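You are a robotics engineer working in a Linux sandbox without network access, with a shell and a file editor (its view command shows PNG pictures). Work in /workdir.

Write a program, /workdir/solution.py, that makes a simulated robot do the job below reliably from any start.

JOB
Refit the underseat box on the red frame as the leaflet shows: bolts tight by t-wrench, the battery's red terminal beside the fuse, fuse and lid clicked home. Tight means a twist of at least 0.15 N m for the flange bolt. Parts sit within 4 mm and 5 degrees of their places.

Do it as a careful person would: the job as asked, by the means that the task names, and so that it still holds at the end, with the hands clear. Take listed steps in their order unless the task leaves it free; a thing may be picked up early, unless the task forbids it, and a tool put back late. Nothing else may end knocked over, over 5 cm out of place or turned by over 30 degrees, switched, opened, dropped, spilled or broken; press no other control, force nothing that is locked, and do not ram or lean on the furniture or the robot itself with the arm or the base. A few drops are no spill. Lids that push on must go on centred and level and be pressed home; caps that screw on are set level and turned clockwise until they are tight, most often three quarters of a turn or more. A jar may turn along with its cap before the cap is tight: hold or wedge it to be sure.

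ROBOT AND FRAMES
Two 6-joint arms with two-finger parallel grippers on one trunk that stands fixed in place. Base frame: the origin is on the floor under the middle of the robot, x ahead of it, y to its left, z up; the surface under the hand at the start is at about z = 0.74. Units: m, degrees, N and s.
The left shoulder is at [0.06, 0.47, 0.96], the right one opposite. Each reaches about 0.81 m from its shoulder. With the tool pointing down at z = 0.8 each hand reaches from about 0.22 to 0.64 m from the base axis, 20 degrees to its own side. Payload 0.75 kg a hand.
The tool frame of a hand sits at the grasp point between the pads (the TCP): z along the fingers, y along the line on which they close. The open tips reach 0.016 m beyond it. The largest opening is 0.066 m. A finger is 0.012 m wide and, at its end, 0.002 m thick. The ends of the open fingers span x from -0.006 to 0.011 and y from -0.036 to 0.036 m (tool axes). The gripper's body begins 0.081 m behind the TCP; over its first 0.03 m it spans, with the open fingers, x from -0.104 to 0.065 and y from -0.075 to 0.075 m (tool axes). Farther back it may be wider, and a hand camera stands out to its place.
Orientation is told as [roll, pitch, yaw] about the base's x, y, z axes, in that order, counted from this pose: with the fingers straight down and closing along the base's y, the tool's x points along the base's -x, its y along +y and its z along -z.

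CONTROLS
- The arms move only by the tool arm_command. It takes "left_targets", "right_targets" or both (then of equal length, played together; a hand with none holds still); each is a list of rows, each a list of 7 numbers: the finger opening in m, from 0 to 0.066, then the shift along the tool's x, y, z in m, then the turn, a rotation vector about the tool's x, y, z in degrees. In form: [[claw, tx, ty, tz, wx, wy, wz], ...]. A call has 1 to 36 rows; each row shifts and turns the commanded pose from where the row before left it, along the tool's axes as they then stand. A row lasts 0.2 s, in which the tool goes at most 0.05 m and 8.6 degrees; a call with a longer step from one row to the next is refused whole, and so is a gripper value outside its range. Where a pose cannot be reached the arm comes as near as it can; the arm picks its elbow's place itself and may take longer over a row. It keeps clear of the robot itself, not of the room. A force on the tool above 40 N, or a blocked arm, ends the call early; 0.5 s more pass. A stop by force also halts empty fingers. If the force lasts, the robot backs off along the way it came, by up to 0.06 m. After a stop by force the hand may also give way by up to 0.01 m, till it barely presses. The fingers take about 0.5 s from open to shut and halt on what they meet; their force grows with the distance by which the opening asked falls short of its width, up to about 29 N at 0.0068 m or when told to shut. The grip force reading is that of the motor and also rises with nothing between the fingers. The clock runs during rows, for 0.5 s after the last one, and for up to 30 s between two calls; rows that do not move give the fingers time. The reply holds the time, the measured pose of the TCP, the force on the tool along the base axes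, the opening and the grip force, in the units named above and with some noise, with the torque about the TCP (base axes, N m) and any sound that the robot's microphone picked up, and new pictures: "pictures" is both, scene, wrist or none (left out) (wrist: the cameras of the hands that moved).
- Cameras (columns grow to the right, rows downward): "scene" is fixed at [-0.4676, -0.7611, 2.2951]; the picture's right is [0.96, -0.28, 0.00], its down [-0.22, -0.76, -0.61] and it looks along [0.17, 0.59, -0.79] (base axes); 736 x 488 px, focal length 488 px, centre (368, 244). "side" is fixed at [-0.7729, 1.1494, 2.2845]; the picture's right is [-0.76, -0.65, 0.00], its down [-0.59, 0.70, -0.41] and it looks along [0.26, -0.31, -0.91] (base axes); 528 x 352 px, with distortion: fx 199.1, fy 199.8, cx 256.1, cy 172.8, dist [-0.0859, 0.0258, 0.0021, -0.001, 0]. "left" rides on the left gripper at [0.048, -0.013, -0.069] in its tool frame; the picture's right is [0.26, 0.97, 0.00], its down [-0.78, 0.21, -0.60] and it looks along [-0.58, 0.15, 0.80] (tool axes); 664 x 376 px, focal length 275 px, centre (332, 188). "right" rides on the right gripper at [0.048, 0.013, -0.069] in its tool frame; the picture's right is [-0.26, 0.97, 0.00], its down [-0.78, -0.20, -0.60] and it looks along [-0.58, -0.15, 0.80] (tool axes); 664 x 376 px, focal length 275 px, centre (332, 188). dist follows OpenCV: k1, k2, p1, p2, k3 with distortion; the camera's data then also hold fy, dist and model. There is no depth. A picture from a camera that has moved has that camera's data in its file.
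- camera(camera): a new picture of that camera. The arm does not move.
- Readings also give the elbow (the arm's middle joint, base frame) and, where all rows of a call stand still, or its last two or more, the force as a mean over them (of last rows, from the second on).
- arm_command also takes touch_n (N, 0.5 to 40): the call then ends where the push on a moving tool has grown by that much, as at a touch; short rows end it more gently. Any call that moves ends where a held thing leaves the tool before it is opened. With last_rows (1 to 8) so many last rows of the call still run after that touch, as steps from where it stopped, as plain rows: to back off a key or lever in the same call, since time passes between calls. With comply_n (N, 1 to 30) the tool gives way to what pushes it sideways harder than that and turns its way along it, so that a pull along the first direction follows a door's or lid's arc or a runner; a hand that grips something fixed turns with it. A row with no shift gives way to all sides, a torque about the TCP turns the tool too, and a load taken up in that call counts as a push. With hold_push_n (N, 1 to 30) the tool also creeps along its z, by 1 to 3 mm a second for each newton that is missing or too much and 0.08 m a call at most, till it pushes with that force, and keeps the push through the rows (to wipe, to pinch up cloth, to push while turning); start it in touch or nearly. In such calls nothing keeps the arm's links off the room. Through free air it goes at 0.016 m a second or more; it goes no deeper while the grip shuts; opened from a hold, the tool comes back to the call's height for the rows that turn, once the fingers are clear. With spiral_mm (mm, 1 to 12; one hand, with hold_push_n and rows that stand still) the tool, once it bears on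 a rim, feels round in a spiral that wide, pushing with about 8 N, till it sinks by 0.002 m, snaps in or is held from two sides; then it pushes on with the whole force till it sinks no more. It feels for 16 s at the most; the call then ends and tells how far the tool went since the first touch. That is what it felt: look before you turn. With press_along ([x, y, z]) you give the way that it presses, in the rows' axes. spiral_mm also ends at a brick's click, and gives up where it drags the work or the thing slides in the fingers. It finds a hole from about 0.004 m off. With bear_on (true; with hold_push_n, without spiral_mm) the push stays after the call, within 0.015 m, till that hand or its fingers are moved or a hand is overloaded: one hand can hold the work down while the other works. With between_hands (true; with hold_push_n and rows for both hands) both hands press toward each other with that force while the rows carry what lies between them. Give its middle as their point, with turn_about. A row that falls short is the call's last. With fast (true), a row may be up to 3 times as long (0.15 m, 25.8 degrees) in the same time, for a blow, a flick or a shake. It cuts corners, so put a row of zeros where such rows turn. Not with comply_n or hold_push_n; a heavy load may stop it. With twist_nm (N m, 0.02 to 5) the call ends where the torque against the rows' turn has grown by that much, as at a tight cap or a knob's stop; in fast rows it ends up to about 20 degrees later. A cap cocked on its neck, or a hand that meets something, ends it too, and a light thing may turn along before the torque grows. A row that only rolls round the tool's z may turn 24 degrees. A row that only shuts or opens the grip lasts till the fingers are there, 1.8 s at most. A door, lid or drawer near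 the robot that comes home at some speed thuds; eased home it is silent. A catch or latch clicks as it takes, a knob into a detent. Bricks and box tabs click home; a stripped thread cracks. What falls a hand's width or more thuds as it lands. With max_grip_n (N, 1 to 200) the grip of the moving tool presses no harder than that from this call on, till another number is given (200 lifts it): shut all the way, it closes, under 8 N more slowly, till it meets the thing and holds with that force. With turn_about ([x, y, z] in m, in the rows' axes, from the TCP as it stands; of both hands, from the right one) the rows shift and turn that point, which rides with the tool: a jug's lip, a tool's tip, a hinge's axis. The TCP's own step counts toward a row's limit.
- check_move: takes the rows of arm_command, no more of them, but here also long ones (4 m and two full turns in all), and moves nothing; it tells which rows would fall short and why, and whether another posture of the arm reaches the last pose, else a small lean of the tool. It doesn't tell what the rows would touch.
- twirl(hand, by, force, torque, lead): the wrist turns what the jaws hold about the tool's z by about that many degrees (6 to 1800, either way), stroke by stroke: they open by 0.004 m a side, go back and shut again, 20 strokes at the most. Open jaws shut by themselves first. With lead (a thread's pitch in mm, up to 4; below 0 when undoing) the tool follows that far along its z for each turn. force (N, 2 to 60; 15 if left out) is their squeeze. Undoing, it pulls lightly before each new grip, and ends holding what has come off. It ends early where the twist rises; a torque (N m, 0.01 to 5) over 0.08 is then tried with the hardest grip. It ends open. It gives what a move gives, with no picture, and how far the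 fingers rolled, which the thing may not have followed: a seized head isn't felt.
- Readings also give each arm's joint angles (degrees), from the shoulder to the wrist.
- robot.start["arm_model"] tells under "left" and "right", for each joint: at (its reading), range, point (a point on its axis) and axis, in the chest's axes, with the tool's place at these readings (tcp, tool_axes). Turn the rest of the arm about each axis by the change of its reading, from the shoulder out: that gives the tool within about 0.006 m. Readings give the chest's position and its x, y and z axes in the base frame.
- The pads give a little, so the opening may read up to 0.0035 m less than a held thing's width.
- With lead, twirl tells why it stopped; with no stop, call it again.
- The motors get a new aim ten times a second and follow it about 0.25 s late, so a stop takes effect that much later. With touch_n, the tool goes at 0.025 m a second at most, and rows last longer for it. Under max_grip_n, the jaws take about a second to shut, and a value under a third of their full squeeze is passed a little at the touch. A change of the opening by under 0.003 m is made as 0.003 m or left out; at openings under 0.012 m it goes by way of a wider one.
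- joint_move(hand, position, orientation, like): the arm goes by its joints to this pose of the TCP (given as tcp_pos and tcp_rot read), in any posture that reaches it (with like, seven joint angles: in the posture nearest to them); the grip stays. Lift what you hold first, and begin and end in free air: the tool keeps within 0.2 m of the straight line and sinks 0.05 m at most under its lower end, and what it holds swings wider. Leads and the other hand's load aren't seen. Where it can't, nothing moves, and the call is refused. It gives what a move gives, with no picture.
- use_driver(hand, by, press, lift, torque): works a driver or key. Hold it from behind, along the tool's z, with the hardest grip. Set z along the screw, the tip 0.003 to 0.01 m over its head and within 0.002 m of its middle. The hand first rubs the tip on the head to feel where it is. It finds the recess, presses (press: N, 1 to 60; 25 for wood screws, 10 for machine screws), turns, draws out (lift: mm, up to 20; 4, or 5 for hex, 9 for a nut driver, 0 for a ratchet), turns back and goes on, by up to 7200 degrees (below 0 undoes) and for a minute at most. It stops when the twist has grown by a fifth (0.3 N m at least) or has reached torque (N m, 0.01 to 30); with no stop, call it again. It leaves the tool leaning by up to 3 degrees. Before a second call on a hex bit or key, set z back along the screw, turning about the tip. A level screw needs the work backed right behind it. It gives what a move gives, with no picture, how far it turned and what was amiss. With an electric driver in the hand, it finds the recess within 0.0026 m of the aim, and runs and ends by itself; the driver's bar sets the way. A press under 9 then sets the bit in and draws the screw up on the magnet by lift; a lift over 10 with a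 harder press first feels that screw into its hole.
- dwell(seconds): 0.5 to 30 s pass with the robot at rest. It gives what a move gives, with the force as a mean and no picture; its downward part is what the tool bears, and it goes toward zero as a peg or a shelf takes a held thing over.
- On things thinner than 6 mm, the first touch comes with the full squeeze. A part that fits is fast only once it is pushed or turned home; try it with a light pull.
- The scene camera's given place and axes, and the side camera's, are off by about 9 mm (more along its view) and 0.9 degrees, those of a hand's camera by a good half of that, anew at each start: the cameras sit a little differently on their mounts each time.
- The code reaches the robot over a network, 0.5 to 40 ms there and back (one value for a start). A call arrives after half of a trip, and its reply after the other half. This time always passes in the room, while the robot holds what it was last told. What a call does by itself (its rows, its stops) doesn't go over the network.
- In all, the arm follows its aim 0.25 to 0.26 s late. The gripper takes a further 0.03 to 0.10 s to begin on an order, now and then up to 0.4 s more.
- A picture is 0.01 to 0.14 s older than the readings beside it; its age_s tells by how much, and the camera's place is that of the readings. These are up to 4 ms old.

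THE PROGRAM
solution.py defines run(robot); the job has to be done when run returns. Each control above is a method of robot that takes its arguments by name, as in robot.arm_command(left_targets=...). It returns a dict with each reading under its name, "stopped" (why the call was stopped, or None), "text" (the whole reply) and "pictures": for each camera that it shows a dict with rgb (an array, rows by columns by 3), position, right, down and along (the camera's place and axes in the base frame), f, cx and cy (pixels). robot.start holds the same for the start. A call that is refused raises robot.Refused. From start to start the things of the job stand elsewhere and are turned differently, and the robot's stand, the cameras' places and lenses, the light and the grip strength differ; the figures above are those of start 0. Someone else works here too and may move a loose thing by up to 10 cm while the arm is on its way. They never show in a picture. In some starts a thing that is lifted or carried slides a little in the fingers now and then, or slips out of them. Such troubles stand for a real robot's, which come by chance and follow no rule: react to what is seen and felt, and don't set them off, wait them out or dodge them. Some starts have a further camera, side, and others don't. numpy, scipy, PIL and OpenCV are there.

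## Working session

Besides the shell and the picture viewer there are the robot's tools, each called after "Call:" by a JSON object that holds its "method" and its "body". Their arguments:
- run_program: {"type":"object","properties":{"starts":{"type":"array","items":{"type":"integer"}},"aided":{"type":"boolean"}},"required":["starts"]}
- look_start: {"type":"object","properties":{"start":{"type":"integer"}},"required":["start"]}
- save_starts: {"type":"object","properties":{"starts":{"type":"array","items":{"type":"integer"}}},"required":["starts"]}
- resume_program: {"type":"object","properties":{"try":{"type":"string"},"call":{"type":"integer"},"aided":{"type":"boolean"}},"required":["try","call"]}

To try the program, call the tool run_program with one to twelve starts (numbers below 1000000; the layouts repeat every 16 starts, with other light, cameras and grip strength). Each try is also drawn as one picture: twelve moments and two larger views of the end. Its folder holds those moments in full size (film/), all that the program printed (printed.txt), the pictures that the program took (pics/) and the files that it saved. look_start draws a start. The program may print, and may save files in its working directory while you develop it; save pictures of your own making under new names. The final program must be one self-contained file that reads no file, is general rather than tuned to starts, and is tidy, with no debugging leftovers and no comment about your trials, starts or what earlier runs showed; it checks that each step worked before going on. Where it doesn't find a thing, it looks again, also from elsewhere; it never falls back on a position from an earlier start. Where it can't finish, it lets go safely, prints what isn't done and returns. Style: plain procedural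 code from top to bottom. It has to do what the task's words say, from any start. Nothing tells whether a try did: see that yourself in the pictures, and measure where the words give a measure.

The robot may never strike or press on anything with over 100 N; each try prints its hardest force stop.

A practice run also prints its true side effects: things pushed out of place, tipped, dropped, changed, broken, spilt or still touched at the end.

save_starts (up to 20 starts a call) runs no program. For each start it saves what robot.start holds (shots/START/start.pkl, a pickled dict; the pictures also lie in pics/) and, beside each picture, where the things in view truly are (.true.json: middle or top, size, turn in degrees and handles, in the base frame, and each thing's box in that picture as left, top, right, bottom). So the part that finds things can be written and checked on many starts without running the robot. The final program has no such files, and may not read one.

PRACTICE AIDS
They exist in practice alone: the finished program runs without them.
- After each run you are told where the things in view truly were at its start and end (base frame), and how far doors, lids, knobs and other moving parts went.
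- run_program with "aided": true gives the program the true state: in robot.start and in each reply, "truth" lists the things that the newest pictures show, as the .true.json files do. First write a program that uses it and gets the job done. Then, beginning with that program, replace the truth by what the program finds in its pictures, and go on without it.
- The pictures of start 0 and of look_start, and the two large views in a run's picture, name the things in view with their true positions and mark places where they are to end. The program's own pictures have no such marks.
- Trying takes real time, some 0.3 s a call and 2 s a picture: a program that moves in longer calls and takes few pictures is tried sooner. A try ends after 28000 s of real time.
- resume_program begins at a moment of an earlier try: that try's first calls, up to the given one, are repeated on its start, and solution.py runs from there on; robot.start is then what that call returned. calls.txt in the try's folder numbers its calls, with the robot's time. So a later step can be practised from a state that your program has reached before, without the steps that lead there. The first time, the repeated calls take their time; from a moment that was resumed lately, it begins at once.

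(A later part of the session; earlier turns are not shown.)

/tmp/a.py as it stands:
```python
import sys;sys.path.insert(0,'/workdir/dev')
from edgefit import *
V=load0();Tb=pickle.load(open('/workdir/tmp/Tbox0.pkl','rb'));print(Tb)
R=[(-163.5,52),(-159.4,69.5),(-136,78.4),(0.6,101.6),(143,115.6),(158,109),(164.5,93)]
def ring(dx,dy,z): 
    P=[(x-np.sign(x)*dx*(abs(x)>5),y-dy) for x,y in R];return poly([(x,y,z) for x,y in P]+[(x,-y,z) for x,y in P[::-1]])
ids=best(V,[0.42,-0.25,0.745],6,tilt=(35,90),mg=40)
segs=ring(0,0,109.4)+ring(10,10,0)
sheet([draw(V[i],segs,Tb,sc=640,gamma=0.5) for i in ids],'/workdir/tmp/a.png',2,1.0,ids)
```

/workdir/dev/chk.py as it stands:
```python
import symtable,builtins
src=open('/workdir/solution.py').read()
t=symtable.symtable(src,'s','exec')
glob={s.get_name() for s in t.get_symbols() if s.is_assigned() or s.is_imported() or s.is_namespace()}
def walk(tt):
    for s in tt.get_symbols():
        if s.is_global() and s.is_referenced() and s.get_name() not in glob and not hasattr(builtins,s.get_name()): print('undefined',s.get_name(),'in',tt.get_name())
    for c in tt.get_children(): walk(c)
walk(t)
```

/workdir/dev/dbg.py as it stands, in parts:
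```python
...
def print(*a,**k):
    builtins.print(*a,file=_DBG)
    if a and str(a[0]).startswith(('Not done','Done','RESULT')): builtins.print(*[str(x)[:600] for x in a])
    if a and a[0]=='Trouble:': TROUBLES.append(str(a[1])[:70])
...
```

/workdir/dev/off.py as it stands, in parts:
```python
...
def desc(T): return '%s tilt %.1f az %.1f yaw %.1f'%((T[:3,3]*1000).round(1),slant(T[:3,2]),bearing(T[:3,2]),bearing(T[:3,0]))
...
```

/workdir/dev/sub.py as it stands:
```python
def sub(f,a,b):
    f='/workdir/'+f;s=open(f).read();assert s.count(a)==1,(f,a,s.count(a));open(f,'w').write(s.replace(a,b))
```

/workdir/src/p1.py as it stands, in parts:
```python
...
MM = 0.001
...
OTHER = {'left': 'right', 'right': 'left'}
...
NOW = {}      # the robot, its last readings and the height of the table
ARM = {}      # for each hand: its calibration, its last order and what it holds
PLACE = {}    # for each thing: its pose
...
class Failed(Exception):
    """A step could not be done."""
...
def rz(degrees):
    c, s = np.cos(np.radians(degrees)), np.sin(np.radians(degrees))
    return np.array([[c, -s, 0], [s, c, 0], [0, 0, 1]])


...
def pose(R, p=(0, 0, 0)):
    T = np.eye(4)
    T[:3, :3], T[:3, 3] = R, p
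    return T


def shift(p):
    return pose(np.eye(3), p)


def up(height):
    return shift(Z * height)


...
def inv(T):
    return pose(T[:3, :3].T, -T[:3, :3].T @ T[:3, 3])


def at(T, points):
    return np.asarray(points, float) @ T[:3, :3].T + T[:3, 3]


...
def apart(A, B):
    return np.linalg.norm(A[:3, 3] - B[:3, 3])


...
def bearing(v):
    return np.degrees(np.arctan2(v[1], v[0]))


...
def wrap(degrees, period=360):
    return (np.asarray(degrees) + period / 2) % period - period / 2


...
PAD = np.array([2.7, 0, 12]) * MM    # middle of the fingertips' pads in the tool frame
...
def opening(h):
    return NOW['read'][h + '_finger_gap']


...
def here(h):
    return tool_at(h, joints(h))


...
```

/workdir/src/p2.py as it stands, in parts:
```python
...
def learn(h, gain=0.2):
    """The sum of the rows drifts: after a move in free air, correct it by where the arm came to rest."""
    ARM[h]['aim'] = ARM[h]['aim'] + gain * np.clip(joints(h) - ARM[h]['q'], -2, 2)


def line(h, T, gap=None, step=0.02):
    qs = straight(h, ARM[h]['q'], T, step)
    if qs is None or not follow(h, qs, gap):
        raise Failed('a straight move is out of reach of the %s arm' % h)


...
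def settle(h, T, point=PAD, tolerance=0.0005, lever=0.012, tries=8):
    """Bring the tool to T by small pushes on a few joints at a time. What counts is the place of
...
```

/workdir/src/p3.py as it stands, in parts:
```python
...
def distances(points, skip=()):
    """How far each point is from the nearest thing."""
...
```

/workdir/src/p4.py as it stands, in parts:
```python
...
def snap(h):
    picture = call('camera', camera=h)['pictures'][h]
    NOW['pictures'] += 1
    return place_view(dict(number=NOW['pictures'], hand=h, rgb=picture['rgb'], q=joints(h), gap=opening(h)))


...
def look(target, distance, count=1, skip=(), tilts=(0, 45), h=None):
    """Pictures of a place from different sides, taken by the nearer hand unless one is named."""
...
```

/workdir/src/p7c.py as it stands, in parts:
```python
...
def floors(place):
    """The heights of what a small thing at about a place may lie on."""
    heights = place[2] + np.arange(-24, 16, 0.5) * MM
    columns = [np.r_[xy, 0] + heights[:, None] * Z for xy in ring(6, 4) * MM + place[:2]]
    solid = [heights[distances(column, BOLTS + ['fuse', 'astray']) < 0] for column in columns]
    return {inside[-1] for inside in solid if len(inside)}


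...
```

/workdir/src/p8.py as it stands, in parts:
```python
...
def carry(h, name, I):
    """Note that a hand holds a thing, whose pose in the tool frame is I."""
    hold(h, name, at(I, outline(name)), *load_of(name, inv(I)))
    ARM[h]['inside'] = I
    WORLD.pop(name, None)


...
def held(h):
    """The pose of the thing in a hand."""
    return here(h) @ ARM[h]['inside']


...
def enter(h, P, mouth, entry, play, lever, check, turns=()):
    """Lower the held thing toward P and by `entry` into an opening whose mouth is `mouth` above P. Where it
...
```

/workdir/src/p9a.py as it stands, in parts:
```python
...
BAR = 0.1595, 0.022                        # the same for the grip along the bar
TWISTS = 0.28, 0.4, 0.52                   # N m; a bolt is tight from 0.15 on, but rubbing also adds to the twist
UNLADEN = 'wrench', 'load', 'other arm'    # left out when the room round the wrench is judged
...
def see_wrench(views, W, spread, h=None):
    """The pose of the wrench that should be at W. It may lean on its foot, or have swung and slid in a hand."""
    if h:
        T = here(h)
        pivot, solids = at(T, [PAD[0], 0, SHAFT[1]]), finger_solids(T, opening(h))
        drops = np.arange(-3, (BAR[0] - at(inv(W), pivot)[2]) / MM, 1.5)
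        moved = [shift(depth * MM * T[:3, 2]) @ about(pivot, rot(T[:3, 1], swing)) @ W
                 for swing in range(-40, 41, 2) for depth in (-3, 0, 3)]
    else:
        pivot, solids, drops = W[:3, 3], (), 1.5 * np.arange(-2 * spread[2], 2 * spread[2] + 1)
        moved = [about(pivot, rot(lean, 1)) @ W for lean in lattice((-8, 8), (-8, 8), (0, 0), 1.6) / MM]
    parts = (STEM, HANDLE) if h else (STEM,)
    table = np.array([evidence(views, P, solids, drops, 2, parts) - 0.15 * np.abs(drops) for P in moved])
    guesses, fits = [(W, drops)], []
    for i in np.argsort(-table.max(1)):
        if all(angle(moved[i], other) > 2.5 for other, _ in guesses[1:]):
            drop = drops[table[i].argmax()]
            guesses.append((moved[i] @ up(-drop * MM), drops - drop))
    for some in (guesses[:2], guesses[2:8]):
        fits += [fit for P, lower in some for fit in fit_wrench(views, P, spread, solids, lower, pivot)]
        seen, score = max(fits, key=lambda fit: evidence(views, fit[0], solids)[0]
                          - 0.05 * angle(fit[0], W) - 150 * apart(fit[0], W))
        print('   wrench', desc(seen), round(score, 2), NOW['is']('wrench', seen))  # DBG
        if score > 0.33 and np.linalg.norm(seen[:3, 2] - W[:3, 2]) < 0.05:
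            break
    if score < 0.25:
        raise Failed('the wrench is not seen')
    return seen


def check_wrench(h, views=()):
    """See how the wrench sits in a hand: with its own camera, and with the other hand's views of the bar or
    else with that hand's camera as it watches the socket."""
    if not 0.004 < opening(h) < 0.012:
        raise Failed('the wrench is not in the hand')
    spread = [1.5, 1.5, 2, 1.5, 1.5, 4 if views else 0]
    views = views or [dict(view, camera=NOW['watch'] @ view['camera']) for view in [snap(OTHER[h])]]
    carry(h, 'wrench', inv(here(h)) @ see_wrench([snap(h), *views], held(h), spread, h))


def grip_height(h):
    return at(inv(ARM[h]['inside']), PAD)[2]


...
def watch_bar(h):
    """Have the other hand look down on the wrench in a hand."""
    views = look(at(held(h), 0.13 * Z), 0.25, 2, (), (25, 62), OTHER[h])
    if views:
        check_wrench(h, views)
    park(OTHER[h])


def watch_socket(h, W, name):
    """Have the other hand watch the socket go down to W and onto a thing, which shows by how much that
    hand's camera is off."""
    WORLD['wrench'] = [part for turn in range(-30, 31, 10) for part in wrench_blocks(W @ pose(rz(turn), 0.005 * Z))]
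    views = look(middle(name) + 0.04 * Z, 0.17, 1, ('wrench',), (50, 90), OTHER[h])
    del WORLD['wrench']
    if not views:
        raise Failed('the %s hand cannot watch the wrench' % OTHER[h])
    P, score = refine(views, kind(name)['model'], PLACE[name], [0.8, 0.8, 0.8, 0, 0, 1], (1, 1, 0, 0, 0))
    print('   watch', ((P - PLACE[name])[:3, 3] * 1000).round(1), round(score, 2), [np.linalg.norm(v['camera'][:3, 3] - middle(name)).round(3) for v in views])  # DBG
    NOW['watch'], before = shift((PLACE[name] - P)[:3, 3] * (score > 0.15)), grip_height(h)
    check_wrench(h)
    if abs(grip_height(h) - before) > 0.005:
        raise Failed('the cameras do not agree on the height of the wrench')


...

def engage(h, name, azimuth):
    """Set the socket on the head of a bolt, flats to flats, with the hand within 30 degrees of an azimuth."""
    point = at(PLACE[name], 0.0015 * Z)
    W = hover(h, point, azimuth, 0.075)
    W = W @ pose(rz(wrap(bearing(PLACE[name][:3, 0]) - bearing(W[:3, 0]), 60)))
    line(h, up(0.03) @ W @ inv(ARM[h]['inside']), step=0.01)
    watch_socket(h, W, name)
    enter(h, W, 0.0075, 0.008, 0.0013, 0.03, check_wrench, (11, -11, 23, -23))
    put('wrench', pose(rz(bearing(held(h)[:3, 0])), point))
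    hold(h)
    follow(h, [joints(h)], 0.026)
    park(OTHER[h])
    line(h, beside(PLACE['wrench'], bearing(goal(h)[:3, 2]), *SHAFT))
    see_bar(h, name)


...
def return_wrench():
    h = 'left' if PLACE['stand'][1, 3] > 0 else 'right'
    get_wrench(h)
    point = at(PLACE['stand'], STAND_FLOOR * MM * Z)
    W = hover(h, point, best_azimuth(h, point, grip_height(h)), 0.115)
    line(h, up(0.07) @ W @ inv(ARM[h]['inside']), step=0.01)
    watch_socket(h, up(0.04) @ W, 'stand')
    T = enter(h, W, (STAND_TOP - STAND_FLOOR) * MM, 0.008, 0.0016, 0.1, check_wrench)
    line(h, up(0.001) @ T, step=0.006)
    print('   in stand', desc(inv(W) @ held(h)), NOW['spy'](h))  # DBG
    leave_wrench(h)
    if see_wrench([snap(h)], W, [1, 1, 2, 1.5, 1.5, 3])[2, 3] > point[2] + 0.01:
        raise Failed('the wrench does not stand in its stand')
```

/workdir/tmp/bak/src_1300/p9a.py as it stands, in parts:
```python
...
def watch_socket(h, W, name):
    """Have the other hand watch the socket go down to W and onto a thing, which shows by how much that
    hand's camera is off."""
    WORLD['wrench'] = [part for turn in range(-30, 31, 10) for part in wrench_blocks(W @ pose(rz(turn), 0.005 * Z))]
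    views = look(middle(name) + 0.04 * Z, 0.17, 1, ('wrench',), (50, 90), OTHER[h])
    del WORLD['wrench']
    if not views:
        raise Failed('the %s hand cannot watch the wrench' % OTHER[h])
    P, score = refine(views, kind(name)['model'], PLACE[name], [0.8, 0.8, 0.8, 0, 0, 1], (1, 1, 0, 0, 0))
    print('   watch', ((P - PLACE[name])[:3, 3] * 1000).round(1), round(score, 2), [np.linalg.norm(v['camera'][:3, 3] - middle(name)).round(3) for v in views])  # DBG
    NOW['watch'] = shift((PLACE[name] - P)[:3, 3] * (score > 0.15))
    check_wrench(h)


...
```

```bash
cd /workdir; mkdir -p tmp/bak/src_1400 && cp src/*.py tmp/bak/src_1400/; cat > tmp/ed.py <<'E'
exec(open('/workdir/dev/sub.py').read())
f='src/p9a.py'
sub(f,"""        drops = np.arange(-3, (BAR[0] - at(inv(W), pivot)[2]) / MM, 1.5)
""","""        height, room = at(inv(W), pivot)[2], max(distances(W[None, :3, 3], ('wrench',))[0], 0)
        rise, fall = max(height - 0.07, 0.003) if spread[5] else 0.003, max(min(BAR[0] - height, room + 0.003), 0)
        drops = 1.5 * np.arange(-int(rise / 0.0015), int(fall / 0.0015) + 1)
""")
sub(f,"""    \"\"\"See how the wrench sits in a hand: with its own camera, and with the other hand's views of the bar or
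    else with that hand's camera as it watches the socket.\"\"\"
    if not 0.004 < opening(h) < 0.012:
        raise Failed('the wrench is not in the hand')
    spread = [1.5, 1.5, 2, 1.5, 1.5, 4 if views else 0]
    views = views or [dict(view, camera=NOW['watch'] @ view['camera']) for view in [snap(OTHER[h])]]
    carry(h, 'wrench', inv(here(h)) @ see_wrench([snap(h), *views], held(h), spread, h))


def grip_height(h):
    return at(inv(ARM[h]['inside']), PAD)[2]
""","""    \"\"\"See how the wrench sits in a hand, with its own camera and some views by the other hand.\"\"\"
    if not 0.004 < opening(h) < 0.012:
        raise Failed('the wrench is not in the hand')
    carry(h, 'wrench', inv(here(h)) @ see_wrench([snap(h), *views], held(h), [1.5, 1.5, 2, 1.5, 1.5, turn], h))


def check_socket(h):
    \"\"\"See how the wrench hangs in a hand while the other one watches the socket. That one view leaves its
    height in doubt, which therefore stays as it was known.\"\"\"
    view, before = snap(OTHER[h]), grip_height(h)
    check_wrench(h, [dict(view, camera=NOW['watch'] @ view['camera'])], 0)
    if abs(grip_height(h) - before) > 0.008:
        raise Failed('the wrench seems to have slid in the fingers')
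    carry(h, 'wrench', ARM[h]['inside'] @ up(grip_height(h) - before))


def grip_height(h):
    return at(inv(ARM[h]['inside']), PAD)[2]
""")
sub(f,"def check_wrench(h, views=()):","def check_wrench(h, views, turn):")
sub(f,"        check_wrench(h, views)\n","        check_wrench(h, views, 4)\n")
sub(f,"""    NOW['watch'], before = shift((PLACE[name] - P)[:3, 3] * (score > 0.15)), grip_height(h)
    check_wrench(h)
    if abs(grip_height(h) - before) > 0.005:
        raise Failed('the cameras do not agree on the height of the wrench')
""","""    NOW['watch'] = shift((PLACE[name] - P)[:3, 3] * (score > 0.15))
    check_socket(h)
""")
sub(f,"""def engage(h, name, azimuth):""",'''def feel_head(h, W):
    """Lower the wrench toward W, where it is turned so that the socket cannot go on the bolt. The touch on the
    head tells how far the wrench reaches down from the hand."""
    T = W @ inv(ARM[h]['inside'])
    line(h, up(0.016) @ T, step=0.008)
    learn(h)
    settle(h, up(0.015) @ T, ARM[h]['inside'][:3, 3], 0.001, 0.03, 3)
    for height in np.arange(0.001, -0.012, -0.003):
        line(h, up(height) @ T, step=0.003)
        above = held(h)[2, 3] - W[2, 3]
        print('   feel', round(height * 1000), desc(inv(W) @ held(h)), NOW['spy'](h))  # DBG
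        if above > height + 0.0045:
            carry(h, 'wrench', ARM[h]['inside'] @ up(HEAD - above))
            return line(h, up(above + 0.008) @ T, step=0.004)
    raise Failed('the socket does not meet the bolt')


def engage(h, name, azimuth):''')
sub(f,"""    W = W @ pose(rz(wrap(bearing(PLACE[name][:3, 0]) - bearing(W[:3, 0]), 60)))
    line(h, up(0.03) @ W @ inv(ARM[h]['inside']), step=0.01)
    watch_socket(h, W, name)
    enter(h, W, 0.0075, 0.008, 0.0013, 0.03, check_wrench, (11, -11, 23, -23))
""","""    turn = wrap(bearing(PLACE[name][:3, 0]) - bearing(W[:3, 0]), 60)
    feel_head(h, W @ pose(rz(turn - np.copysign(30, turn))))
    W = W @ pose(rz(turn))
    line(h, up(0.03) @ W @ inv(ARM[h]['inside']), step=0.01)
    watch_socket(h, W, name)
    enter(h, W, HEAD, 0.009, 0.0013, 0.03, check_socket, (8, -8, 19, -19))
""")
sub(f,"0.1, check_wrench)","0.1, check_socket)")
sub(f,"TWISTS = 0.28","HEAD = 0.0072                              # the height of the socket's mouth over a bolt's flange, on its head\nTWISTS = 0.28")
sub(f,"- 150 * apart(fit[0], W))","- 250 * apart(fit[0], W))")
E
python tmp/ed.py; grep -n "check_wrench" src/*.py; grep -v "^   wrench\|settle" runs/066_start29/debug.txt | cut -c1-200 | head -70; cat src/p7c.py
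```

```text
src/p9a.py:98:def check_wrench(h, views, turn):
src/p9a.py:109:    check_wrench(h, [dict(view, camera=NOW['watch'] @ view['camera'])], 0)
src/p9a.py:127:        check_wrench(h, views, 4)
== step 0 finding the things call 3 t 2.5 cpu 0 pics 0 13:04:43
   found frame [494.2  50.7 740.7] tilt 0.1 az 55.9 yaw -90.0 0.42
   found box [ 467.3 -344.6  739.4] tilt 0.1 az 178.0 yaw -19.2 0.52
   found battery [605.3 329.6 739.6] tilt 0.1 az 106.0 yaw -70.9 0.45
   found lid [596.5 517.6 740.5] tilt 0.0 az 11.8 yaw 160.0 0.41
   found rack [383.9 395.7 740.2] tilt 0.0 az -32.6 yaw -0.1 0.49
   found wrench [394.3 540.7 748. ] tilt 0.1 az -153.2 yaw 0.1 0.36
   speck fuse [519. 180. 749.] [491.  169.  757.5] tilt 87.0 az -0.0 yaw 0.3 0.0 | TRUE off [-10.  -20.    0.4] yaw 119 tilt 87
   speck fuse [476. 105. 749.] [447.5  94.  757.5] tilt 87.0 az 0.1 yaw 0.1 0.0 | none
   speck fuse [476. 112. 749.] [447.5 101.5 757.5] tilt 87.0 az -0.1 yaw 1.0 0.0 | none
   speck fuse [476. 120. 749.] [447.5 109.  757.5] tilt 86.9 az -0.0 yaw 1.4 0.0 | none
   speck fuse [ 290. -564.  749.] [ 300.9 -560.3  773.3] tilt 175.8 az -52.0 yaw -89.4 0.23 | none
   speck fuse [473.  86. 749.] [444.5  74.5 757.5] tilt 87.0 az -0.0 yaw 0.1 0.0 | none
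   speck fuse [471.  99. 749.] [443.   88.  757.5] tilt 87.0 az -0.0 yaw 1.0 0.0 | none
   speck fuse [468. 107. 749.] [440.   95.5 757.5] tilt 87.0 az -0.1 yaw -0.5 0.0 | none
   speck fuse [468. 114. 749.] [440.  103.  757.5] tilt 87.0 az 0.1 yaw 1.1 0.0 | none
   speck fuse [468.  92. 749.] [440.   80.5 757.5] tilt 87.1 az 0.1 yaw 0.2 0.0 | none
   speck fuse [ 306. -566.  749.] [ 296.3 -560.3  773.5] tilt 176.9 az -88.9 yaw -89.5 0.24 | none
   speck fuse [558. -75. 749.] [530.  -86.  757.5] tilt 87.0 az 0.1 yaw -0.1 0.0 | none
   speck fuse [558.  -2. 749.] [530.  -12.5 757.5] tilt 87.0 az -0.0 yaw 0.1 0.0 | none
   speck fuse [ 312. -576.  749.] [ 297.2 -565.7  753. ] tilt 90.0 az 0.9 yaw -89.0 0.16 | none
   speck fuse [473.  72. 749.] [444.5  61.  757.5] tilt 87.0 az -0.0 yaw -1.2 0.0 | none
   speck fuse [ 416. -568.  749.] [ 404.7 -556.2  739.6] tilt 4.0 az -91.0 yaw 91.9 0.15 | none
   speck fuse [ 416. -561.  749.] [ 404.7 -556.2  739.6] tilt 4.0 az -90.3 yaw 91.9 0.15 | none
   speck fuse [484.  77. 749.] [456.5  65.5 757.5] tilt 87.0 az 0.1 yaw -0.3 0.0 | none
   speck fuse [532. -18. 749.] [504.5 -29.  757.5] tilt 87.0 az 0.0 yaw 0.5 0.0 | none
   speck fuse [572. -70. 749.] [543.5 -81.5 757.5] tilt 87.0 az -0.0 yaw 1.0 0.0 | none
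   speck fuse [504.  10. 749.] [476.   -0.5 757.5] tilt 87.0 az -0.0 yaw 1.0 0.0 | none
   speck fuse [537. -12. 749.] [509.  -23.  757.5] tilt 87.1 az -0.1 yaw -0.8 0.0 | none
   speck fuse [ 447. -107.  749.] [ 419.  -117.5  757.5] tilt 87.1 az 0.0 yaw 0.2 0.0 | none
   speck fuse [447. -99. 749.] [ 419.  -110.   757.5] tilt 87.0 az 0.1 yaw -0.6 0.0 | none
   speck fuse [504.  18. 749.] [476.    7.  757.5] tilt 87.0 az -0.0 yaw 0.6 0.0 | none
   speck fuse [ 273. -567.  749.] [ 291.1 -558.9  746.3] tilt 87.8 az 179.6 yaw -155.9 0.19 | none
   speck fuse [ 368. -585.  749.] [ 354.2 -576.   750. ] tilt 85.6 az -0.3 yaw 89.6 0.22 | none
   speck fuse [ 374. -590.  749.] [ 390.6 -583.4  749.5] tilt 87.7 az -178.6 yaw -88.6 0.15 | none
   speck fuse [ 444. -114.  749.] [ 416.  -125.   757.5] tilt 87.0 az 0.0 yaw -1.1 0.0 | none
   speck bolt 1 [492. 348. 749.] [491.9 350.7 746.7] tilt 104.9 az -74.1 yaw 41.0 0.43 | TRUE off [-1.2  1.2 -0.2] yaw -136 tilt 106
   speck bolt 1 [408. 297. 749.] [409.4 293.7 754.7] tilt 103.7 az 90.3 yaw -87.2 0.42 | TRUE off [12.4 10.2  7.8] yaw -118 tilt 106
   speck bolt 1 [400. 465. 749.] [402.2 462.9 754.5] tilt 98.5 az 102.7 yaw -90.4 0.52 | TRUE off [-0.7  0.4 -0.4] yaw 101 tilt 100
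   speck bolt 1 [405. 284. 749.] [396.  283.3 747.3] tilt 104.1 az 3.2 yaw 116.2 0.45 | TRUE off [-1.5  0.2  0.4] yaw -118 tilt 106
   speck bolt 1 [397. 282. 749.] [396.  283.2 747.3] tilt 104.4 az 3.5 yaw 117.2 0.44 | TRUE off [-1.5  0.2  0.4] yaw -118 tilt 106
   speck bolt 1 [ 479. -592.  749.] [ 480.4 -590.2  746.4] tilt 107.4 az -143.4 yaw -24.2 0.27 | none
   speck bolt 1 [422. 366. 749.] [422.8 368.5 749.1] tilt 178.5 az -57.2 yaw -90.8 0.73 | TRUE off [-0.2  0.5  0.6] yaw -1 tilt 180
   speck bolt 1 [360. 493. 749.] [364.3 497.1 753.8] tilt 64.2 az 86.0 yaw 121.1 0.4 | none
   speck bolt 1 [368. 246. 749.] [370.9 250.  759.5] tilt 179.2 az 32.2 yaw -18.1 0.21 | none
   speck bolt 1 [374. 564. 749.] [372.9 566.6 754.8] tilt 178.7 az -7.0 yaw -110.6 0.25 | none
   speck bolt 1 [387. 284. 749.] [395.9 283.2 747.3] tilt 104.0 az 3.2 yaw 115.9 0.45 | TRUE off [-1.5  0.2  0.4] yaw -118 tilt 106
   speck bolt 1 [ 554. -376.  749.] [ 557.1 -367.9  750.5] tilt 104.3 az -104.4 yaw 8.7 0.26 | none
   speck bolt 1 [ 513. -360.  749.] [ 521.1 -355.3  750.5] tilt 105.1 az -108.3 yaw 4.9 0.24 | none
   speck bolt 1 [ 538. -368.  749.] [ 537.4 -368.   751.1] tilt 51.4 az -161.5 yaw -159.3 0.23 | none
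   speck bolt 1 [ 470. -568.  749.] [ 475.1 -560.   745.9] tilt 65.7 az -93.4 yaw -64.6 0.16 | none
   speck bolt 1 [619. 244. 749.] [608.7 233.5 757.3] tilt 106.0 az -0.0 yaw 115.5 0.0 | none
   speck bolt 1 [ 489. -353.  749.] [ 486.2 -352.6  751. ] tilt 105.8 az -17.6 yaw 97.5 0.2 | none
   speck bolt 1 [412. 499. 749.] [405.1 504.3 753.9] tilt 63.8 az 90.2 yaw 119.2 0.23 | none
   speck bolt 1 [405. 454. 749.] [402.2 462.8 754.6] tilt 98.3 az 102.7 yaw -90.0 0.52 | TRUE off [-0.7  0.4 -0.3] yaw 101 tilt 100
   speck bolt 1 [364. 507. 749.] [364.5 507.  749. ] tilt 0.0 az 0.0 yaw 0.0 0 | none
   speck bolt 1 [ 362. -153.  749.] [ 360.7 -152.   759.2] tilt 52.7 az 74.8 yaw 70.1 0.12 | none
   speck bolt 1 [ 482. -609.  749.] [ 494.4 -602.1  747.8] tilt 52.7 az 157.7 yaw 155.1 0.26 | none
   speck bolt 1 [414. 515. 749.] [422.1 515.1 754. ] tilt 98.3 az -177.4 yaw -0.4 0.21 | none
   speck bolt 1 [603. 548. 749.] [610.4 549.5 749.4] tilt 106.4 az -112.5 yaw 4.2 0.25 | none
   speck bolt 1 [ 482. -576.  749.] [ 471.2 -587.6  746.3] tilt 107.0 az -18.0 yaw 96.7 0.24 | none
   speck bolt 1 [356. 291. 749.] [346.9 299.1 748.9] tilt 179.3 az -145.7 yaw -95.3 0.16 | none
   speck bolt 1 [633. 536. 749.] [627.1 542.7 750.5] tilt 106.1 az -110.4 yaw 3.9 0.22 | none
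   speck bolt 1 [ 734. -543.  749.] [ 744.7 -546.6  746.7] tilt 106.7 az 91.2 yaw -152.2 0.17 | none
   speck bolt 1 [418. 572. 749.] [419.9 580.4 746.6] tilt 105.7 az -165.1 yaw -50.5 0.27 | none
 ['traced', 'explore']
Trouble: the fuse or a bolt was not found
   found frame [493.9  51.8 740.3] tilt 0.2 az -122.4 yaw -90.0 0.41
   found box [ 465.5 -342.   739.6] tilt 0.2 az 55.7 yaw -19.4 0.52
   found battery [604.8 331.2 740. ] tilt 0.2 az -175.1 yaw -70.8 0.46


BOLTS = ['bolt %d' % n for n in (1, 2, 3, 4)]
BENCH = np.array([0.52, 0]), np.array([0.28, 0.66])    # the middle and the half size of what the hands can reach
SURE = 0.27                                            # a large thing that fits with this score is there
COLOURS = np.array([[1, 1, 1], [2, 0, -2], [-1, 2, -1]]).T * [1 / 3, 0.7, 0.7]


def put(name, P):
    """Note where a thing is."""
    PLACE[name] = P
    WORLD[name] = kind(name)['blocks'](P)


def middle(name, P=None):
    return at(PLACE[name] if P is None else P, np.array(kind(name)['centre']) * MM)


def floors(place):
    """The heights of what a small thing at about a place may lie on."""
    heights = place[2] + np.arange(-24, 16, 0.5) * MM
    columns = [np.r_[xy, 0] + heights[:, None] * Z for xy in ring(6, 4) * MM + place[:2]]
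    solid = [heights[distances(column, BOLTS + ['fuse', 'astray']) < 0] for column in columns]
    return {inside[-1] for inside in solid if len(inside)}


def levels(name):
    """The heights above the table on which a thing may lie, once it has been carried about."""
    if name == 'box':
        return np.array([0, BOX_RISE, 45, 80, PLATE_TOP]) * MM
    in_box = [4.4, COLLAR_TOP] + ([] if 'lies' in kind(name) else [34, 99.5])
    return np.array([0] + [BOX_RISE + z for z in in_box if 'box' in FITTED]) * MM


def redness(views, points):
    colours = [cv2.remap(view['rgb'], np.float32(project(view['camera'], points))[None], None, cv2.INTER_LINEAR)
               for view in views]
    return np.mean(np.log(np.array(colours) + 25.0) @ [1, -0.5, -0.5])


def distinctness(view, model, T):
    """How much the colours within a shape's outline differ from all around it, and suit the thing: the fuse
    is yellow, and a bolt is not brown."""
    pixels = np.clip(project(view['camera'], at(T, model['points'])), 0, [WIDTH - 1, HEIGHT - 1])
    corner = np.maximum(pixels.min(0) - 10, 0).astype(int)
    part = tuple(slice(a, int(b) + 10) for a, b in zip(corner, pixels.max(0)))[::-1]
    free, image = view['free'][part], log_image(dict(rgb=view['rgb'][part]))
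    mask = np.zeros_like(free)
    for faces in model['solids']:
        own = (model['points'] @ faces[:, :3].T - faces[:, 3]).max(1) < 0.1 * MM
        cv2.fillConvexPoly(mask, cv2.convexHull(np.int32((pixels[own] - corner) * 8 + 0.5)), 1, shift=3)
    away = cv2.distanceTransform(1 - mask, cv2.DIST_L2, 3)
    inside, around = image[cv2.erode(mask, np.ones((3, 3))) * free > 0], image[(away > 2.5) & (away < 8)]
    if min(len(inside), len(around)) < 10:
        return 0
    gaps = np.percentile(cdist(inside[::len(inside) // 300 + 1] @ COLOURS, around @ COLOURS), 3, axis=1)
    alien = 1.2 - 2 * np.percentile(yellowness(inside), 75) if model is FUSE else np.percentile(inside @ [1, 0, -1], 75)
    return 0.5 * np.mean(gaps / (gaps + 0.08)) - 0.3 * max(0, alien)


def likeness(name, views, T):
    """The pose near T of the fuse or a bolt, and how well its edges and colours bear it out."""
    model = kind(name)['model']
    T, score = refine(views, model, T, [1, 1, 0.7, 3, 3, 6], (1.3, 1, 1, 0, 0, 0))
    return T, score + sum(distinctness(view, model, T) for view in views) / max(len(views), 1)


def ruled_out(name, P):
    """A small thing cannot be inside another, nor where the fingers keep missing it; and a collar of the box
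    only looks like a bolt on its head."""
    centre = middle(name, P)
    collar = cdist(at(inv(PLACE['box']), [centre])[:, :2], HOLES * MM).min() < 0.005 and P[2, 2] < -0.9
    misses = sum(np.linalg.norm(centre - other) < 0.008 for other in NOW['missed'])
    return collar or misses > 2 or distances(centre[None], ('table', 'astray', name))[0] < 0.002


def fit_small(name, views, place):
    """The pose and likeness of a bolt or fuse that lies, in whatever way, close to a place."""
    K, views = kind(name), showing(views, place)[:3]
    grid = np.pad(lattice((-11, 11), (-11, 11), (0, 0), 1.4) / MM, ((0, 0), (0, 3)))
    fits = []
    for R in K['lies']:
        found = []
        for floor, yaw in product(floors(place), range(0, 360 if abs(R[2, 2]) < 0.9 else 180, 18)):
            T = resting(K['model'], rz(yaw) @ R, np.r_[place[:2], floor])
            scores = edge_scores(views, K['model'], T, grid, 1.3)[0]
            found.append((scores.max(), shift(grid[scores.argmax(), :3] * MM) @ T))
        fits += [likeness(name, views, T) for _, T in sorted(found, key=lambda fit: -fit[0])[:3]]
    return max((fit for fit in fits if not ruled_out(name, fit[0])), key=lambda fit: fit[1], default=(shift(place), 0))


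def fit_large(name, views, P):
    """The pose of a thing that stands at about P, or there the other way round, and its score."""
    views = showing(views, middle(name, P))[:6]
    spread = [2.5, 2.5, 1, 0.3, 0.3, 1.5] if P[2, 3] < NOW['table'] + 0.01 * P[2, 2] else [4, 4, 7, 4, 4, 2.5]
    P, score = max((refine(views, kind(name)['model'], P @ pose(rz(turn)), spread) for turn in (0, 180)),
                   key=lambda fit: fit[1])
    if name == 'battery' and views:
        pad = lattice((-16, 6), (34, 54), (86.7, 86.7), 4)
        if redness(views, at(P, pad)) > redness(views, at(P, pad * [1, -1, 1])):
            P, score = refine(views, BATTERY, P @ pose(rz(180)), spread)
    return P, score


def find_large(name, views, centre, reach, heights, R=np.eye(3)):
    """Find a thing in the views, within `reach` of a place and at one of some heights above the table."""
    fits = [fit_large(name, views, P) for floor in heights
            for P in candidates(views, kind(name)['model'], R, centre, reach, floor)]
    P, score = max(fits, key=lambda fit: fit[1], default=(None, 0))
    print('   found', name, P is not None and desc(P), round(score, 2))  # DBG
    if score > SURE:
        put(name, P)
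    return score > SURE


def find_small(names, views, centre, reach, heights):
    """Look closer at each place where the views hint at the fuse or a bolt, until these are all found."""
    hints = [(mark, place) for floor in heights
             for mark, place in specks(names[0], views, centre, reach, NOW['table'] + floor + 0.009)
             if any(abs(place[2] - z - 0.005) < 0.011 for z in floors(place))
             and distances(place + np.outer([0.008, 0.02], Z), ('table', 'rack', 'astray')).min() > 0.003]
    likely, certain = kind(names[0])['scores']
    close, tried, fits = [], [], []
    for _, place in sorted(hints, key=lambda hint: -hint[0]):
        if sum(score > certain for _, score in fits) == len(names) or len(tried) > 12 + 25 * np.max(reach):
            break
        if any(np.linalg.norm(place - other) < 0.007 for other in tried):
            continue
        tried.append(place)
        if len(showing(close, place, 0.26)) < 2:
            close = close[-20:] + look(place, 0.19, 2, ('astray',), (0, 35))
        P, score = fit_small(names[0], close, place)
        print('   speck', names[0], (place * 1000).round(), desc(P), round(score, 2), NOW['is'](names[0], P))  # DBG
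        same = [fit for fit in fits if np.linalg.norm(middle(names[0], fit[0]) - middle(names[0], P)) < 0.011]
        if score > max([likely] + [fit[1] for fit in same]):
            fits = [fit for fit in fits if not any(fit is other for other in same)] + [(P, score)]
    for name, (P, _) in zip(names, sorted(fits, key=lambda fit: -fit[1])):
        put(name, P)
    return len(fits) >= len(names)


def map_room(marks):
    """From the marks of the survey: the free part of the bench, the leaning leaflet and the room's side."""
    R = rz(wrap(bearing(PLACE['frame'][:3, 0]), 90))
    bench = marks[np.abs(marks[:, 2] - NOW['table']) < 0.002] @ R
    low, high = np.percentile(bench, (0.3, 99.7), axis=0) / MM
    NOW['spots'] = lattice((low[0] + 25, high[0] - 25), (low[1] + 25, high[1] - 25), [NOW['table'] / MM] * 2, 15) @ R.T
    side = min(-620, low[1] - 70, at(PLACE['box'], outline('box'))[:, 1].min() / MM - 70)
    WORLD['room'] = [TRUNK, block(np.eye(4), (-600, 600), (-1200, side), (0, 2000))]
    heights = marks[:, 2] - NOW['table']
    raised = marks[(heights > 0.025) & (heights < 0.13) & (distances(marks, ('table',)) > 0.02)] - Z * NOW['table']
    best = (0,)
    for yaw in np.arange(-40, 40, 0.5):
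        T = pose(rz(yaw) @ ry(-LEAFLET_SLOPE), Z * NOW['table'])
        local = raised @ T[:3, :3]
        for depth in local[::len(local) // 100 + 1, 2]:
            flat = local[np.abs(local[:, 2] - depth) < 0.003]
            best = max(best, (len(flat), T, flat), key=lambda b: b[0])
    if best[0] > 7:
        (_, right, front), (_, left, _) = np.percentile(best[2], (2, 98), axis=0) / MM
        foot = -front / np.tan(np.radians(LEAFLET_SLOPE))
        WORLD['room'].append(block(best[1], (foot, foot + 335), (min(right, left - 450), max(left, right + 450)),
                                   (front - 200, front + 6)))


def explore():
    """Calibrate the arms and find everything."""
    WORLD.clear()
    PLACE.clear()
    WORLD['room'] = UNSEEN
    views = survey()
    marks = calibrate(views)
    for name in ('frame', 'box', 'battery', 'lid', 'rack', 'wrench'):
        if not find_large(name, views, *BENCH, [STAND_FLOOR * MM * (name == 'wrench')]):
            raise Failed('the %s was not found' % name)
    stand = pose(rz(bearing(PLACE['rack'][:3, 0])), np.r_[PLACE['wrench'][:2, 3], NOW['table']])
    put('stand', stand)
    map_room(marks)
    if not all([find_small(names, views, *BENCH, [0]) for names in (['fuse'], BOLTS)]) and NOW['chance'] < 2:
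        raise Failed('the fuse or a bolt was not found')


def seek(name):
    """Find a thing that isn't where it was: around that place, else anywhere on the bench or in the box."""
    def find(views, centre, reach):
        if 'lies' in kind(name):
            return find_small([name], views, centre, reach, levels(name))
        return find_large(name, views, centre, reach, levels(name), kind(name)['rests'][0])

    found, before = False, WORLD.pop(name, [])
    if name in PLACE:
        last = middle(name)
        size = np.linalg.norm(outline(name) - np.array(kind(name)['centre']) * MM, axis=1).max() / MM
        below = last - np.outer(np.arange(0, 0.6, 0.005), Z)
        centre = below[np.argmax(distances(below) < 0.01)]
        top = (centre[2] - NOW['table']) / MM + min(2 * size, 120)
        WORLD['astray'] = [block(shift(np.r_[centre[:2], NOW['table']]), *[(-size - 100, size + 100)] * 2, (0, top))]
        WORLD['astray'] += before
        found = find(look(centre, 0.3, 6, list(WORLD), (0, 30)), centre, 0.14)
    if not found and 'box' in FITTED:
        views = [view for x in (-110, 0, 100) for view in
                 look(at(PLACE['box'], np.array([x, 0, 5]) * MM), 0.28, 3, ('astray',), (0, 20))]
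        found = find(views, middle('box'), 0.2)
    found = found or find(survey(), *BENCH)
    WORLD.pop('astray', None)
    if not found:
        if before:
            WORLD[name] = before
        raise Failed('the %s was not found' % name)


def in_place(name, views):
    """Tell if the views show a thing about where it is believed to be, and note where exactly."""
    if 'lies' in kind(name):
        P, score = fit_small(name, views, middle(name))
    else:
        P, score = refine(showing(views, middle(name)), kind(name)['model'], PLACE[name], [3, 3, 0.5, 0.2, 0.2, 2.5])
    if views: print('   see', name, desc(P), round(score, 2), NOW['is'](name, P))  # DBG
    there = score > kind(name).get('scores', [SURE])[0]
    if there:
        put(name, P)
    return there


def locate(name):
    """Look where a thing is now, and also its large neighbours: someone may have moved them."""
    for attempt in range(3):
        if name in WORLD:
            views = look(middle(name), 0.16 if 'lies' in kind(name) else 0.22, 2, (name,))
            if in_place(name, views):
                break
        seek(name)
    else:
        raise Failed('the %s was not found' % name)
    for other in ('battery', 'lid'):
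        if other != name and other not in FITTED and np.linalg.norm((middle(other) - middle(name))[:2]) < 0.27:
            if not (other in WORLD and (in_place(other, showing(views, middle(other), 0.3))
                                        or in_place(other, look(middle(other), 0.25, 2, (other,))))):
                seek(other)
```

```bash
cd /workdir; cat > tmp/ed.py <<'E'
exec(open('/workdir/dev/sub.py').read())
f='src/p7c.py'
sub(f,"close[-20:] + look(place, 0.19, 2, ('astray',), (0, 35))","close[-20:] + look(np.r_[place[:2], max(floors(place)) + 0.008], 0.19, 2, ('astray',), (0, 35))")
E
python tmp/ed.py; sed -n '1,/^def stands/p' src/p9.py; sed -n '/^def press_home/,$p' src/p9.py
```

```text
# ------------------------------------------------------ the box and its parts

def hole(name, n, height):
    return at(PLACE[name], np.r_[HOLES[n], height] * MM)


def see_ring(views, model, point):
    """The middle of a hole or collar that is expected at a point."""
    T, score = refine(views, model, shift(point), [2, 2, 0.7, 0, 0, 0], (3, 2, 2, 1, 1, 0, 0, 0))
    print('   ring', ((T[:3, 3] - point) * 1000).round(1), round(score, 2))  # DBG
    if score < 0.15:
        raise Failed('a hole for a bolt is not seen')
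    return T[:3, 3]


def see_box(x, tilt=0.3):
    """Look at the part of the box around x (mm), and note where the box is as seen from there."""
    views = look(at(PLACE['box'], np.array([x, 0, 105]) * MM), 0.2, 3, ('box', 'frame', 'battery'), (0, 40))
    B, score = refine(views, BOX, PLACE['box'], [2, 2, 3 * tilt, tilt, 0.7 * tilt, 0.5])
    print('   box', desc(B), round(score, 2), NOW['is']('box', B))  # DBG
    if score < SURE:
        raise Failed('the box is not seen on the frame')
    put('box', B)


def eased(h, P):
    """The tool's pose that has the box at P. If the box has swung so that the hand has no room there, the hand
    turns back as far as it needs to; the frame then swings the box back."""
    tools = [P @ inv(ARM[h]['inside']) @ about(PAD, ry(turn)) for turn in sorted(range(-30, 31, 3), key=abs)]
    return max(tools, key=lambda T: min(least_room(h, trace(h, ARM[h]['q'], [T]), 0.012, ('load',), 0.03), 0.004))


def lower_box(seat):
    h, _ = fetch('box', [lifts(up(0.02) @ seat, 0.125)])
    for height in (0.135, 0.122, 0.075, 0.045):
        T = eased(h, up(height) @ seat)
        line(h, T, step=0.005)
        learn(h)
        settle(h, T, ARM[h]['centre'], 0.002, 0.15, 4)
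        print('   box at', height, desc(inv(seat) @ held(h)), 'strain', strain(h, joints(h)))  # DBG
        if here(h)[2, 3] > T[2, 3] + 0.012:
            raise Failed('the box has caught on the frame')
        if height > 0.05:
            check_hold(h)
    for height in (0.025, 0.006):
        line(h, eased(h, up(height) @ seat), step=0.004)
        print('   box at', height, desc(inv(seat) @ held(h)), NOW['read'][h + '_wrist_force'])  # DBG
    put('box', seat)
    let_go(h, 0.012, 0.06)
    see_box(0, 0.8)


def fit_box():
    """Clear the frame, note where two of its holes are, and lower the box into it."""
    def seated():
        B = PLACE['box']
        return apart(B, seat) < 0.006 and angle(B, seat) < 2 and B[2, 3] < seat[2, 3] + 0.003

    seat = level(PLACE['frame']) @ up(BOX_RISE * MM)
    for name in ['fuse'] + BOLTS:
        if name in WORLD and cv2.pointPolygonTest(np.float32(RIM), at(inv(seat), middle(name))[:2] / MM, True) > -45:
            fetch(name, [])
    for n in {0, 2} - set(THREADS):
        views = look(hole('frame', n, PLATE_TOP), 0.15, 3, ('frame',), (0, 35))
        THREADS[n] = see_ring(views, THREAD, hole('frame', n, PLATE_TOP)), views
    first, second = THREADS[0][0], THREADS[2][0]
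    R = rz(bearing(second - first) - bearing(HOLES[2] - HOLES[0]))
    seat = pose(R, (first + second) / 2 - R @ np.r_[(HOLES[0] + HOLES[2]) / 2, PLATE_TOP - BOX_RISE] * MM)
    if apart(PLACE['box'], seat) < 0.15:
        locate('box')
    if not seated():
        lower_box(seat)
    if not seated():
        raise Failed('the box does not sit on the frame')
    FITTED.add('box')


def collar_error(n):
    """How far the n-th collar has to move to be over its hole, as seen from where the hole was seen."""
    thread, views = THREADS[n]
    park(OTHER[views[0]['hand']])
    above = thread + (COLLAR_TOP + BOX_RISE - PLATE_TOP) * MM * Z
    return (above - see_ring([look_again(view) for view in views], COLLAR, above)) * [1, 1, 0]


def drag_box(end, by):
    """Take the wall of the box near one of its ends, and shift it a little."""
    options = [(effort(h, 'box', lifts(PLACE['box'], 0.03), how, 0.014), h, how)
               for h in HANDS for how in wall_grips((105 * end, 120 * end), 4)]
    cost, h, how = min(options, key=lambda option: option[0])
    if np.isinf(cost):
        raise Failed('no hand reaches the end of the box')
    park(OTHER[h])
    T = PLACE['box'] @ how['tool']
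    go_above(h, T, 0.03, 0.014)
    pinch(h, T, 0.014)
    slide = ((here(h) - T)[:3, 3] @ T[:3, 1]) * T[:3, 1]
    settle(h, shift((by - slide) * [1, 1, 0]) @ here(h), tolerance=0.0004, tries=5)
    let_go(h, 0.014, 0.03)


def line_up_box():
    """Bring the collars of the box over the frame's holes."""
    for attempt in range(8):
        errors = {np.sign(HOLES[n][0]): collar_error(n) for n in THREADS}
        print('   line up', {k: (e * 1000).round(1) for k, e in errors.items()})  # DBG
        end = max(errors, key=lambda end: np.linalg.norm(errors[end]))
        if np.linalg.norm(errors[end]) < 0.0011 + 0.00015 * attempt:
            return
        see_box(140 * end)
        drag_box(end, 0.85 * errors[end])
    raise Failed('the box could not be lined up with the holes')


def stands(name, seat):
def press_home(h, T):
    """Lower the held thing to T and push it straight down, harder each time, until it is heard to click."""
    clicks = NOW['clicks']
    line(h, T, step=0.003)
    q = ARM[h]['q']
    down = torques(h, q, -Z, PAD)
    for force in (4, 8, 12, 16):
        send(h, [aim(h, q, np.clip(down / 0.05, -1, 1)) + np.degrees(force * down / STIFFNESS)] * 3)
        print('   press', force, desc(held(h)), NOW['read'][h + '_wrist_force'], NOW['read'][h + '_ft_torque'])  # DBG
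        if NOW['clicks'] > clicks:
            return
    raise Failed('the %s does not click home' % ARM[h]['thing'])


def sits(seat):
    """Tell if the battery, if it was set down near its seat, is seen to sit there."""
    if 'battery' not in WORLD or apart(PLACE['battery'], seat) > 0.04:
        return False
    views = look(middle('battery') + 0.045 * Z, 0.2, 2, ('box', 'battery'))
    P, score = refine(views, BATTERY, PLACE['battery'], [2, 2, 3, 2, 2, 2], solids=WORLD['box'])
    print('   fitted', desc(inv(seat) @ P), round(score, 2), NOW['is']('battery', P))  # DBG
    put('battery', P)
    return score > 0.15 and apart(P @ up(0.07), seat @ up(0.07)) < 0.004 and angle(P, seat) < 4


def fit_battery():
    """The battery's red terminal is at its low y, as is the fuse in the box."""
    see_box(-110)
    seat = PLACE['box'] @ shift(np.array([-111.9, 0, 4.4]) * MM)
    if not sits(seat):
        h, _ = fetch('battery', [lifts(up(0.015) @ seat, 0.1)])
        T = enter(h, seat, 0.0296, 0.006, 0.002, 0.04, check_hold)
        low = next((z for z in (0.002, 0.005, 0.008, 0.012)
                    if least_room(h, straight(h, ARM[h]['q'], up(z) @ T), 0.044, ('load',), 0.002) > 0.001), 0.015)
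        line(h, up(low) @ T, step=0.004)
        print('   lowered', low, desc(inv(seat) @ held(h)), NOW['spy'](h))  # DBG
        put('battery', seat)
        let_go(h, 0.046, 0.05)
        if not sits(seat):
            raise Failed('the battery does not sit in its well')
    FITTED.add('battery')


def fit_fuse():
    if 'fuse' in FITTED:
        return
    see_box(SOCKET[0])
    h, way = fetch('fuse', [lifts(PLACE['box'] @ pose(rz(yaw), (SOCKET - 14 * Z) * MM), 0.06) for yaw in (0, 180)])
    seat = up(-0.003) @ way[0]
    press_home(h, enter(h, seat, 0.011, 0.008, 0.0008, 0.015, check_hold))
    put('fuse', seat)
    FITTED.add('fuse')
    let_go(h, 0.03, 0.06)


def fit_lid():
    if 'lid' in FITTED:
        return
    see_box(-107)
    seat = PLACE['box'] @ shift(np.array([-107, 0, 99.5]) * MM)
    h, _ = fetch('lid', [lifts(seat, 0.04)])
    I = ARM[h]['inside']
    for height in (0.013, 0.005):
        line(h, up(height + 0.001) @ seat @ inv(I), step=0.008)
        learn(h)
        settle(h, up(height) @ seat @ inv(I), I[:3, 3], 0.0006, 0.06, 5)
    press_home(h, seat @ inv(I))
    put('lid', seat)
    FITTED.add('lid')
    let_go(h, 0.026, 0.04)
```

```bash
cd /workdir; cat dev/mk.sh dev/stop.py; dev/mk.sh dbg stop
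```

```text
#!/bin/bash
# usage: mk.sh [dev modules...]  -> solution.py = src/p*.py + dev modules
cd /workdir; f=""; for a in "$@"; do f="$f dev/$a.py"; done; cat src/p*.py $f > solution.py; python -c "import ast;ast.parse(open('solution.py').read())"
python dev/chk.py
STOP[0]=99;TRIES[0]=5
```

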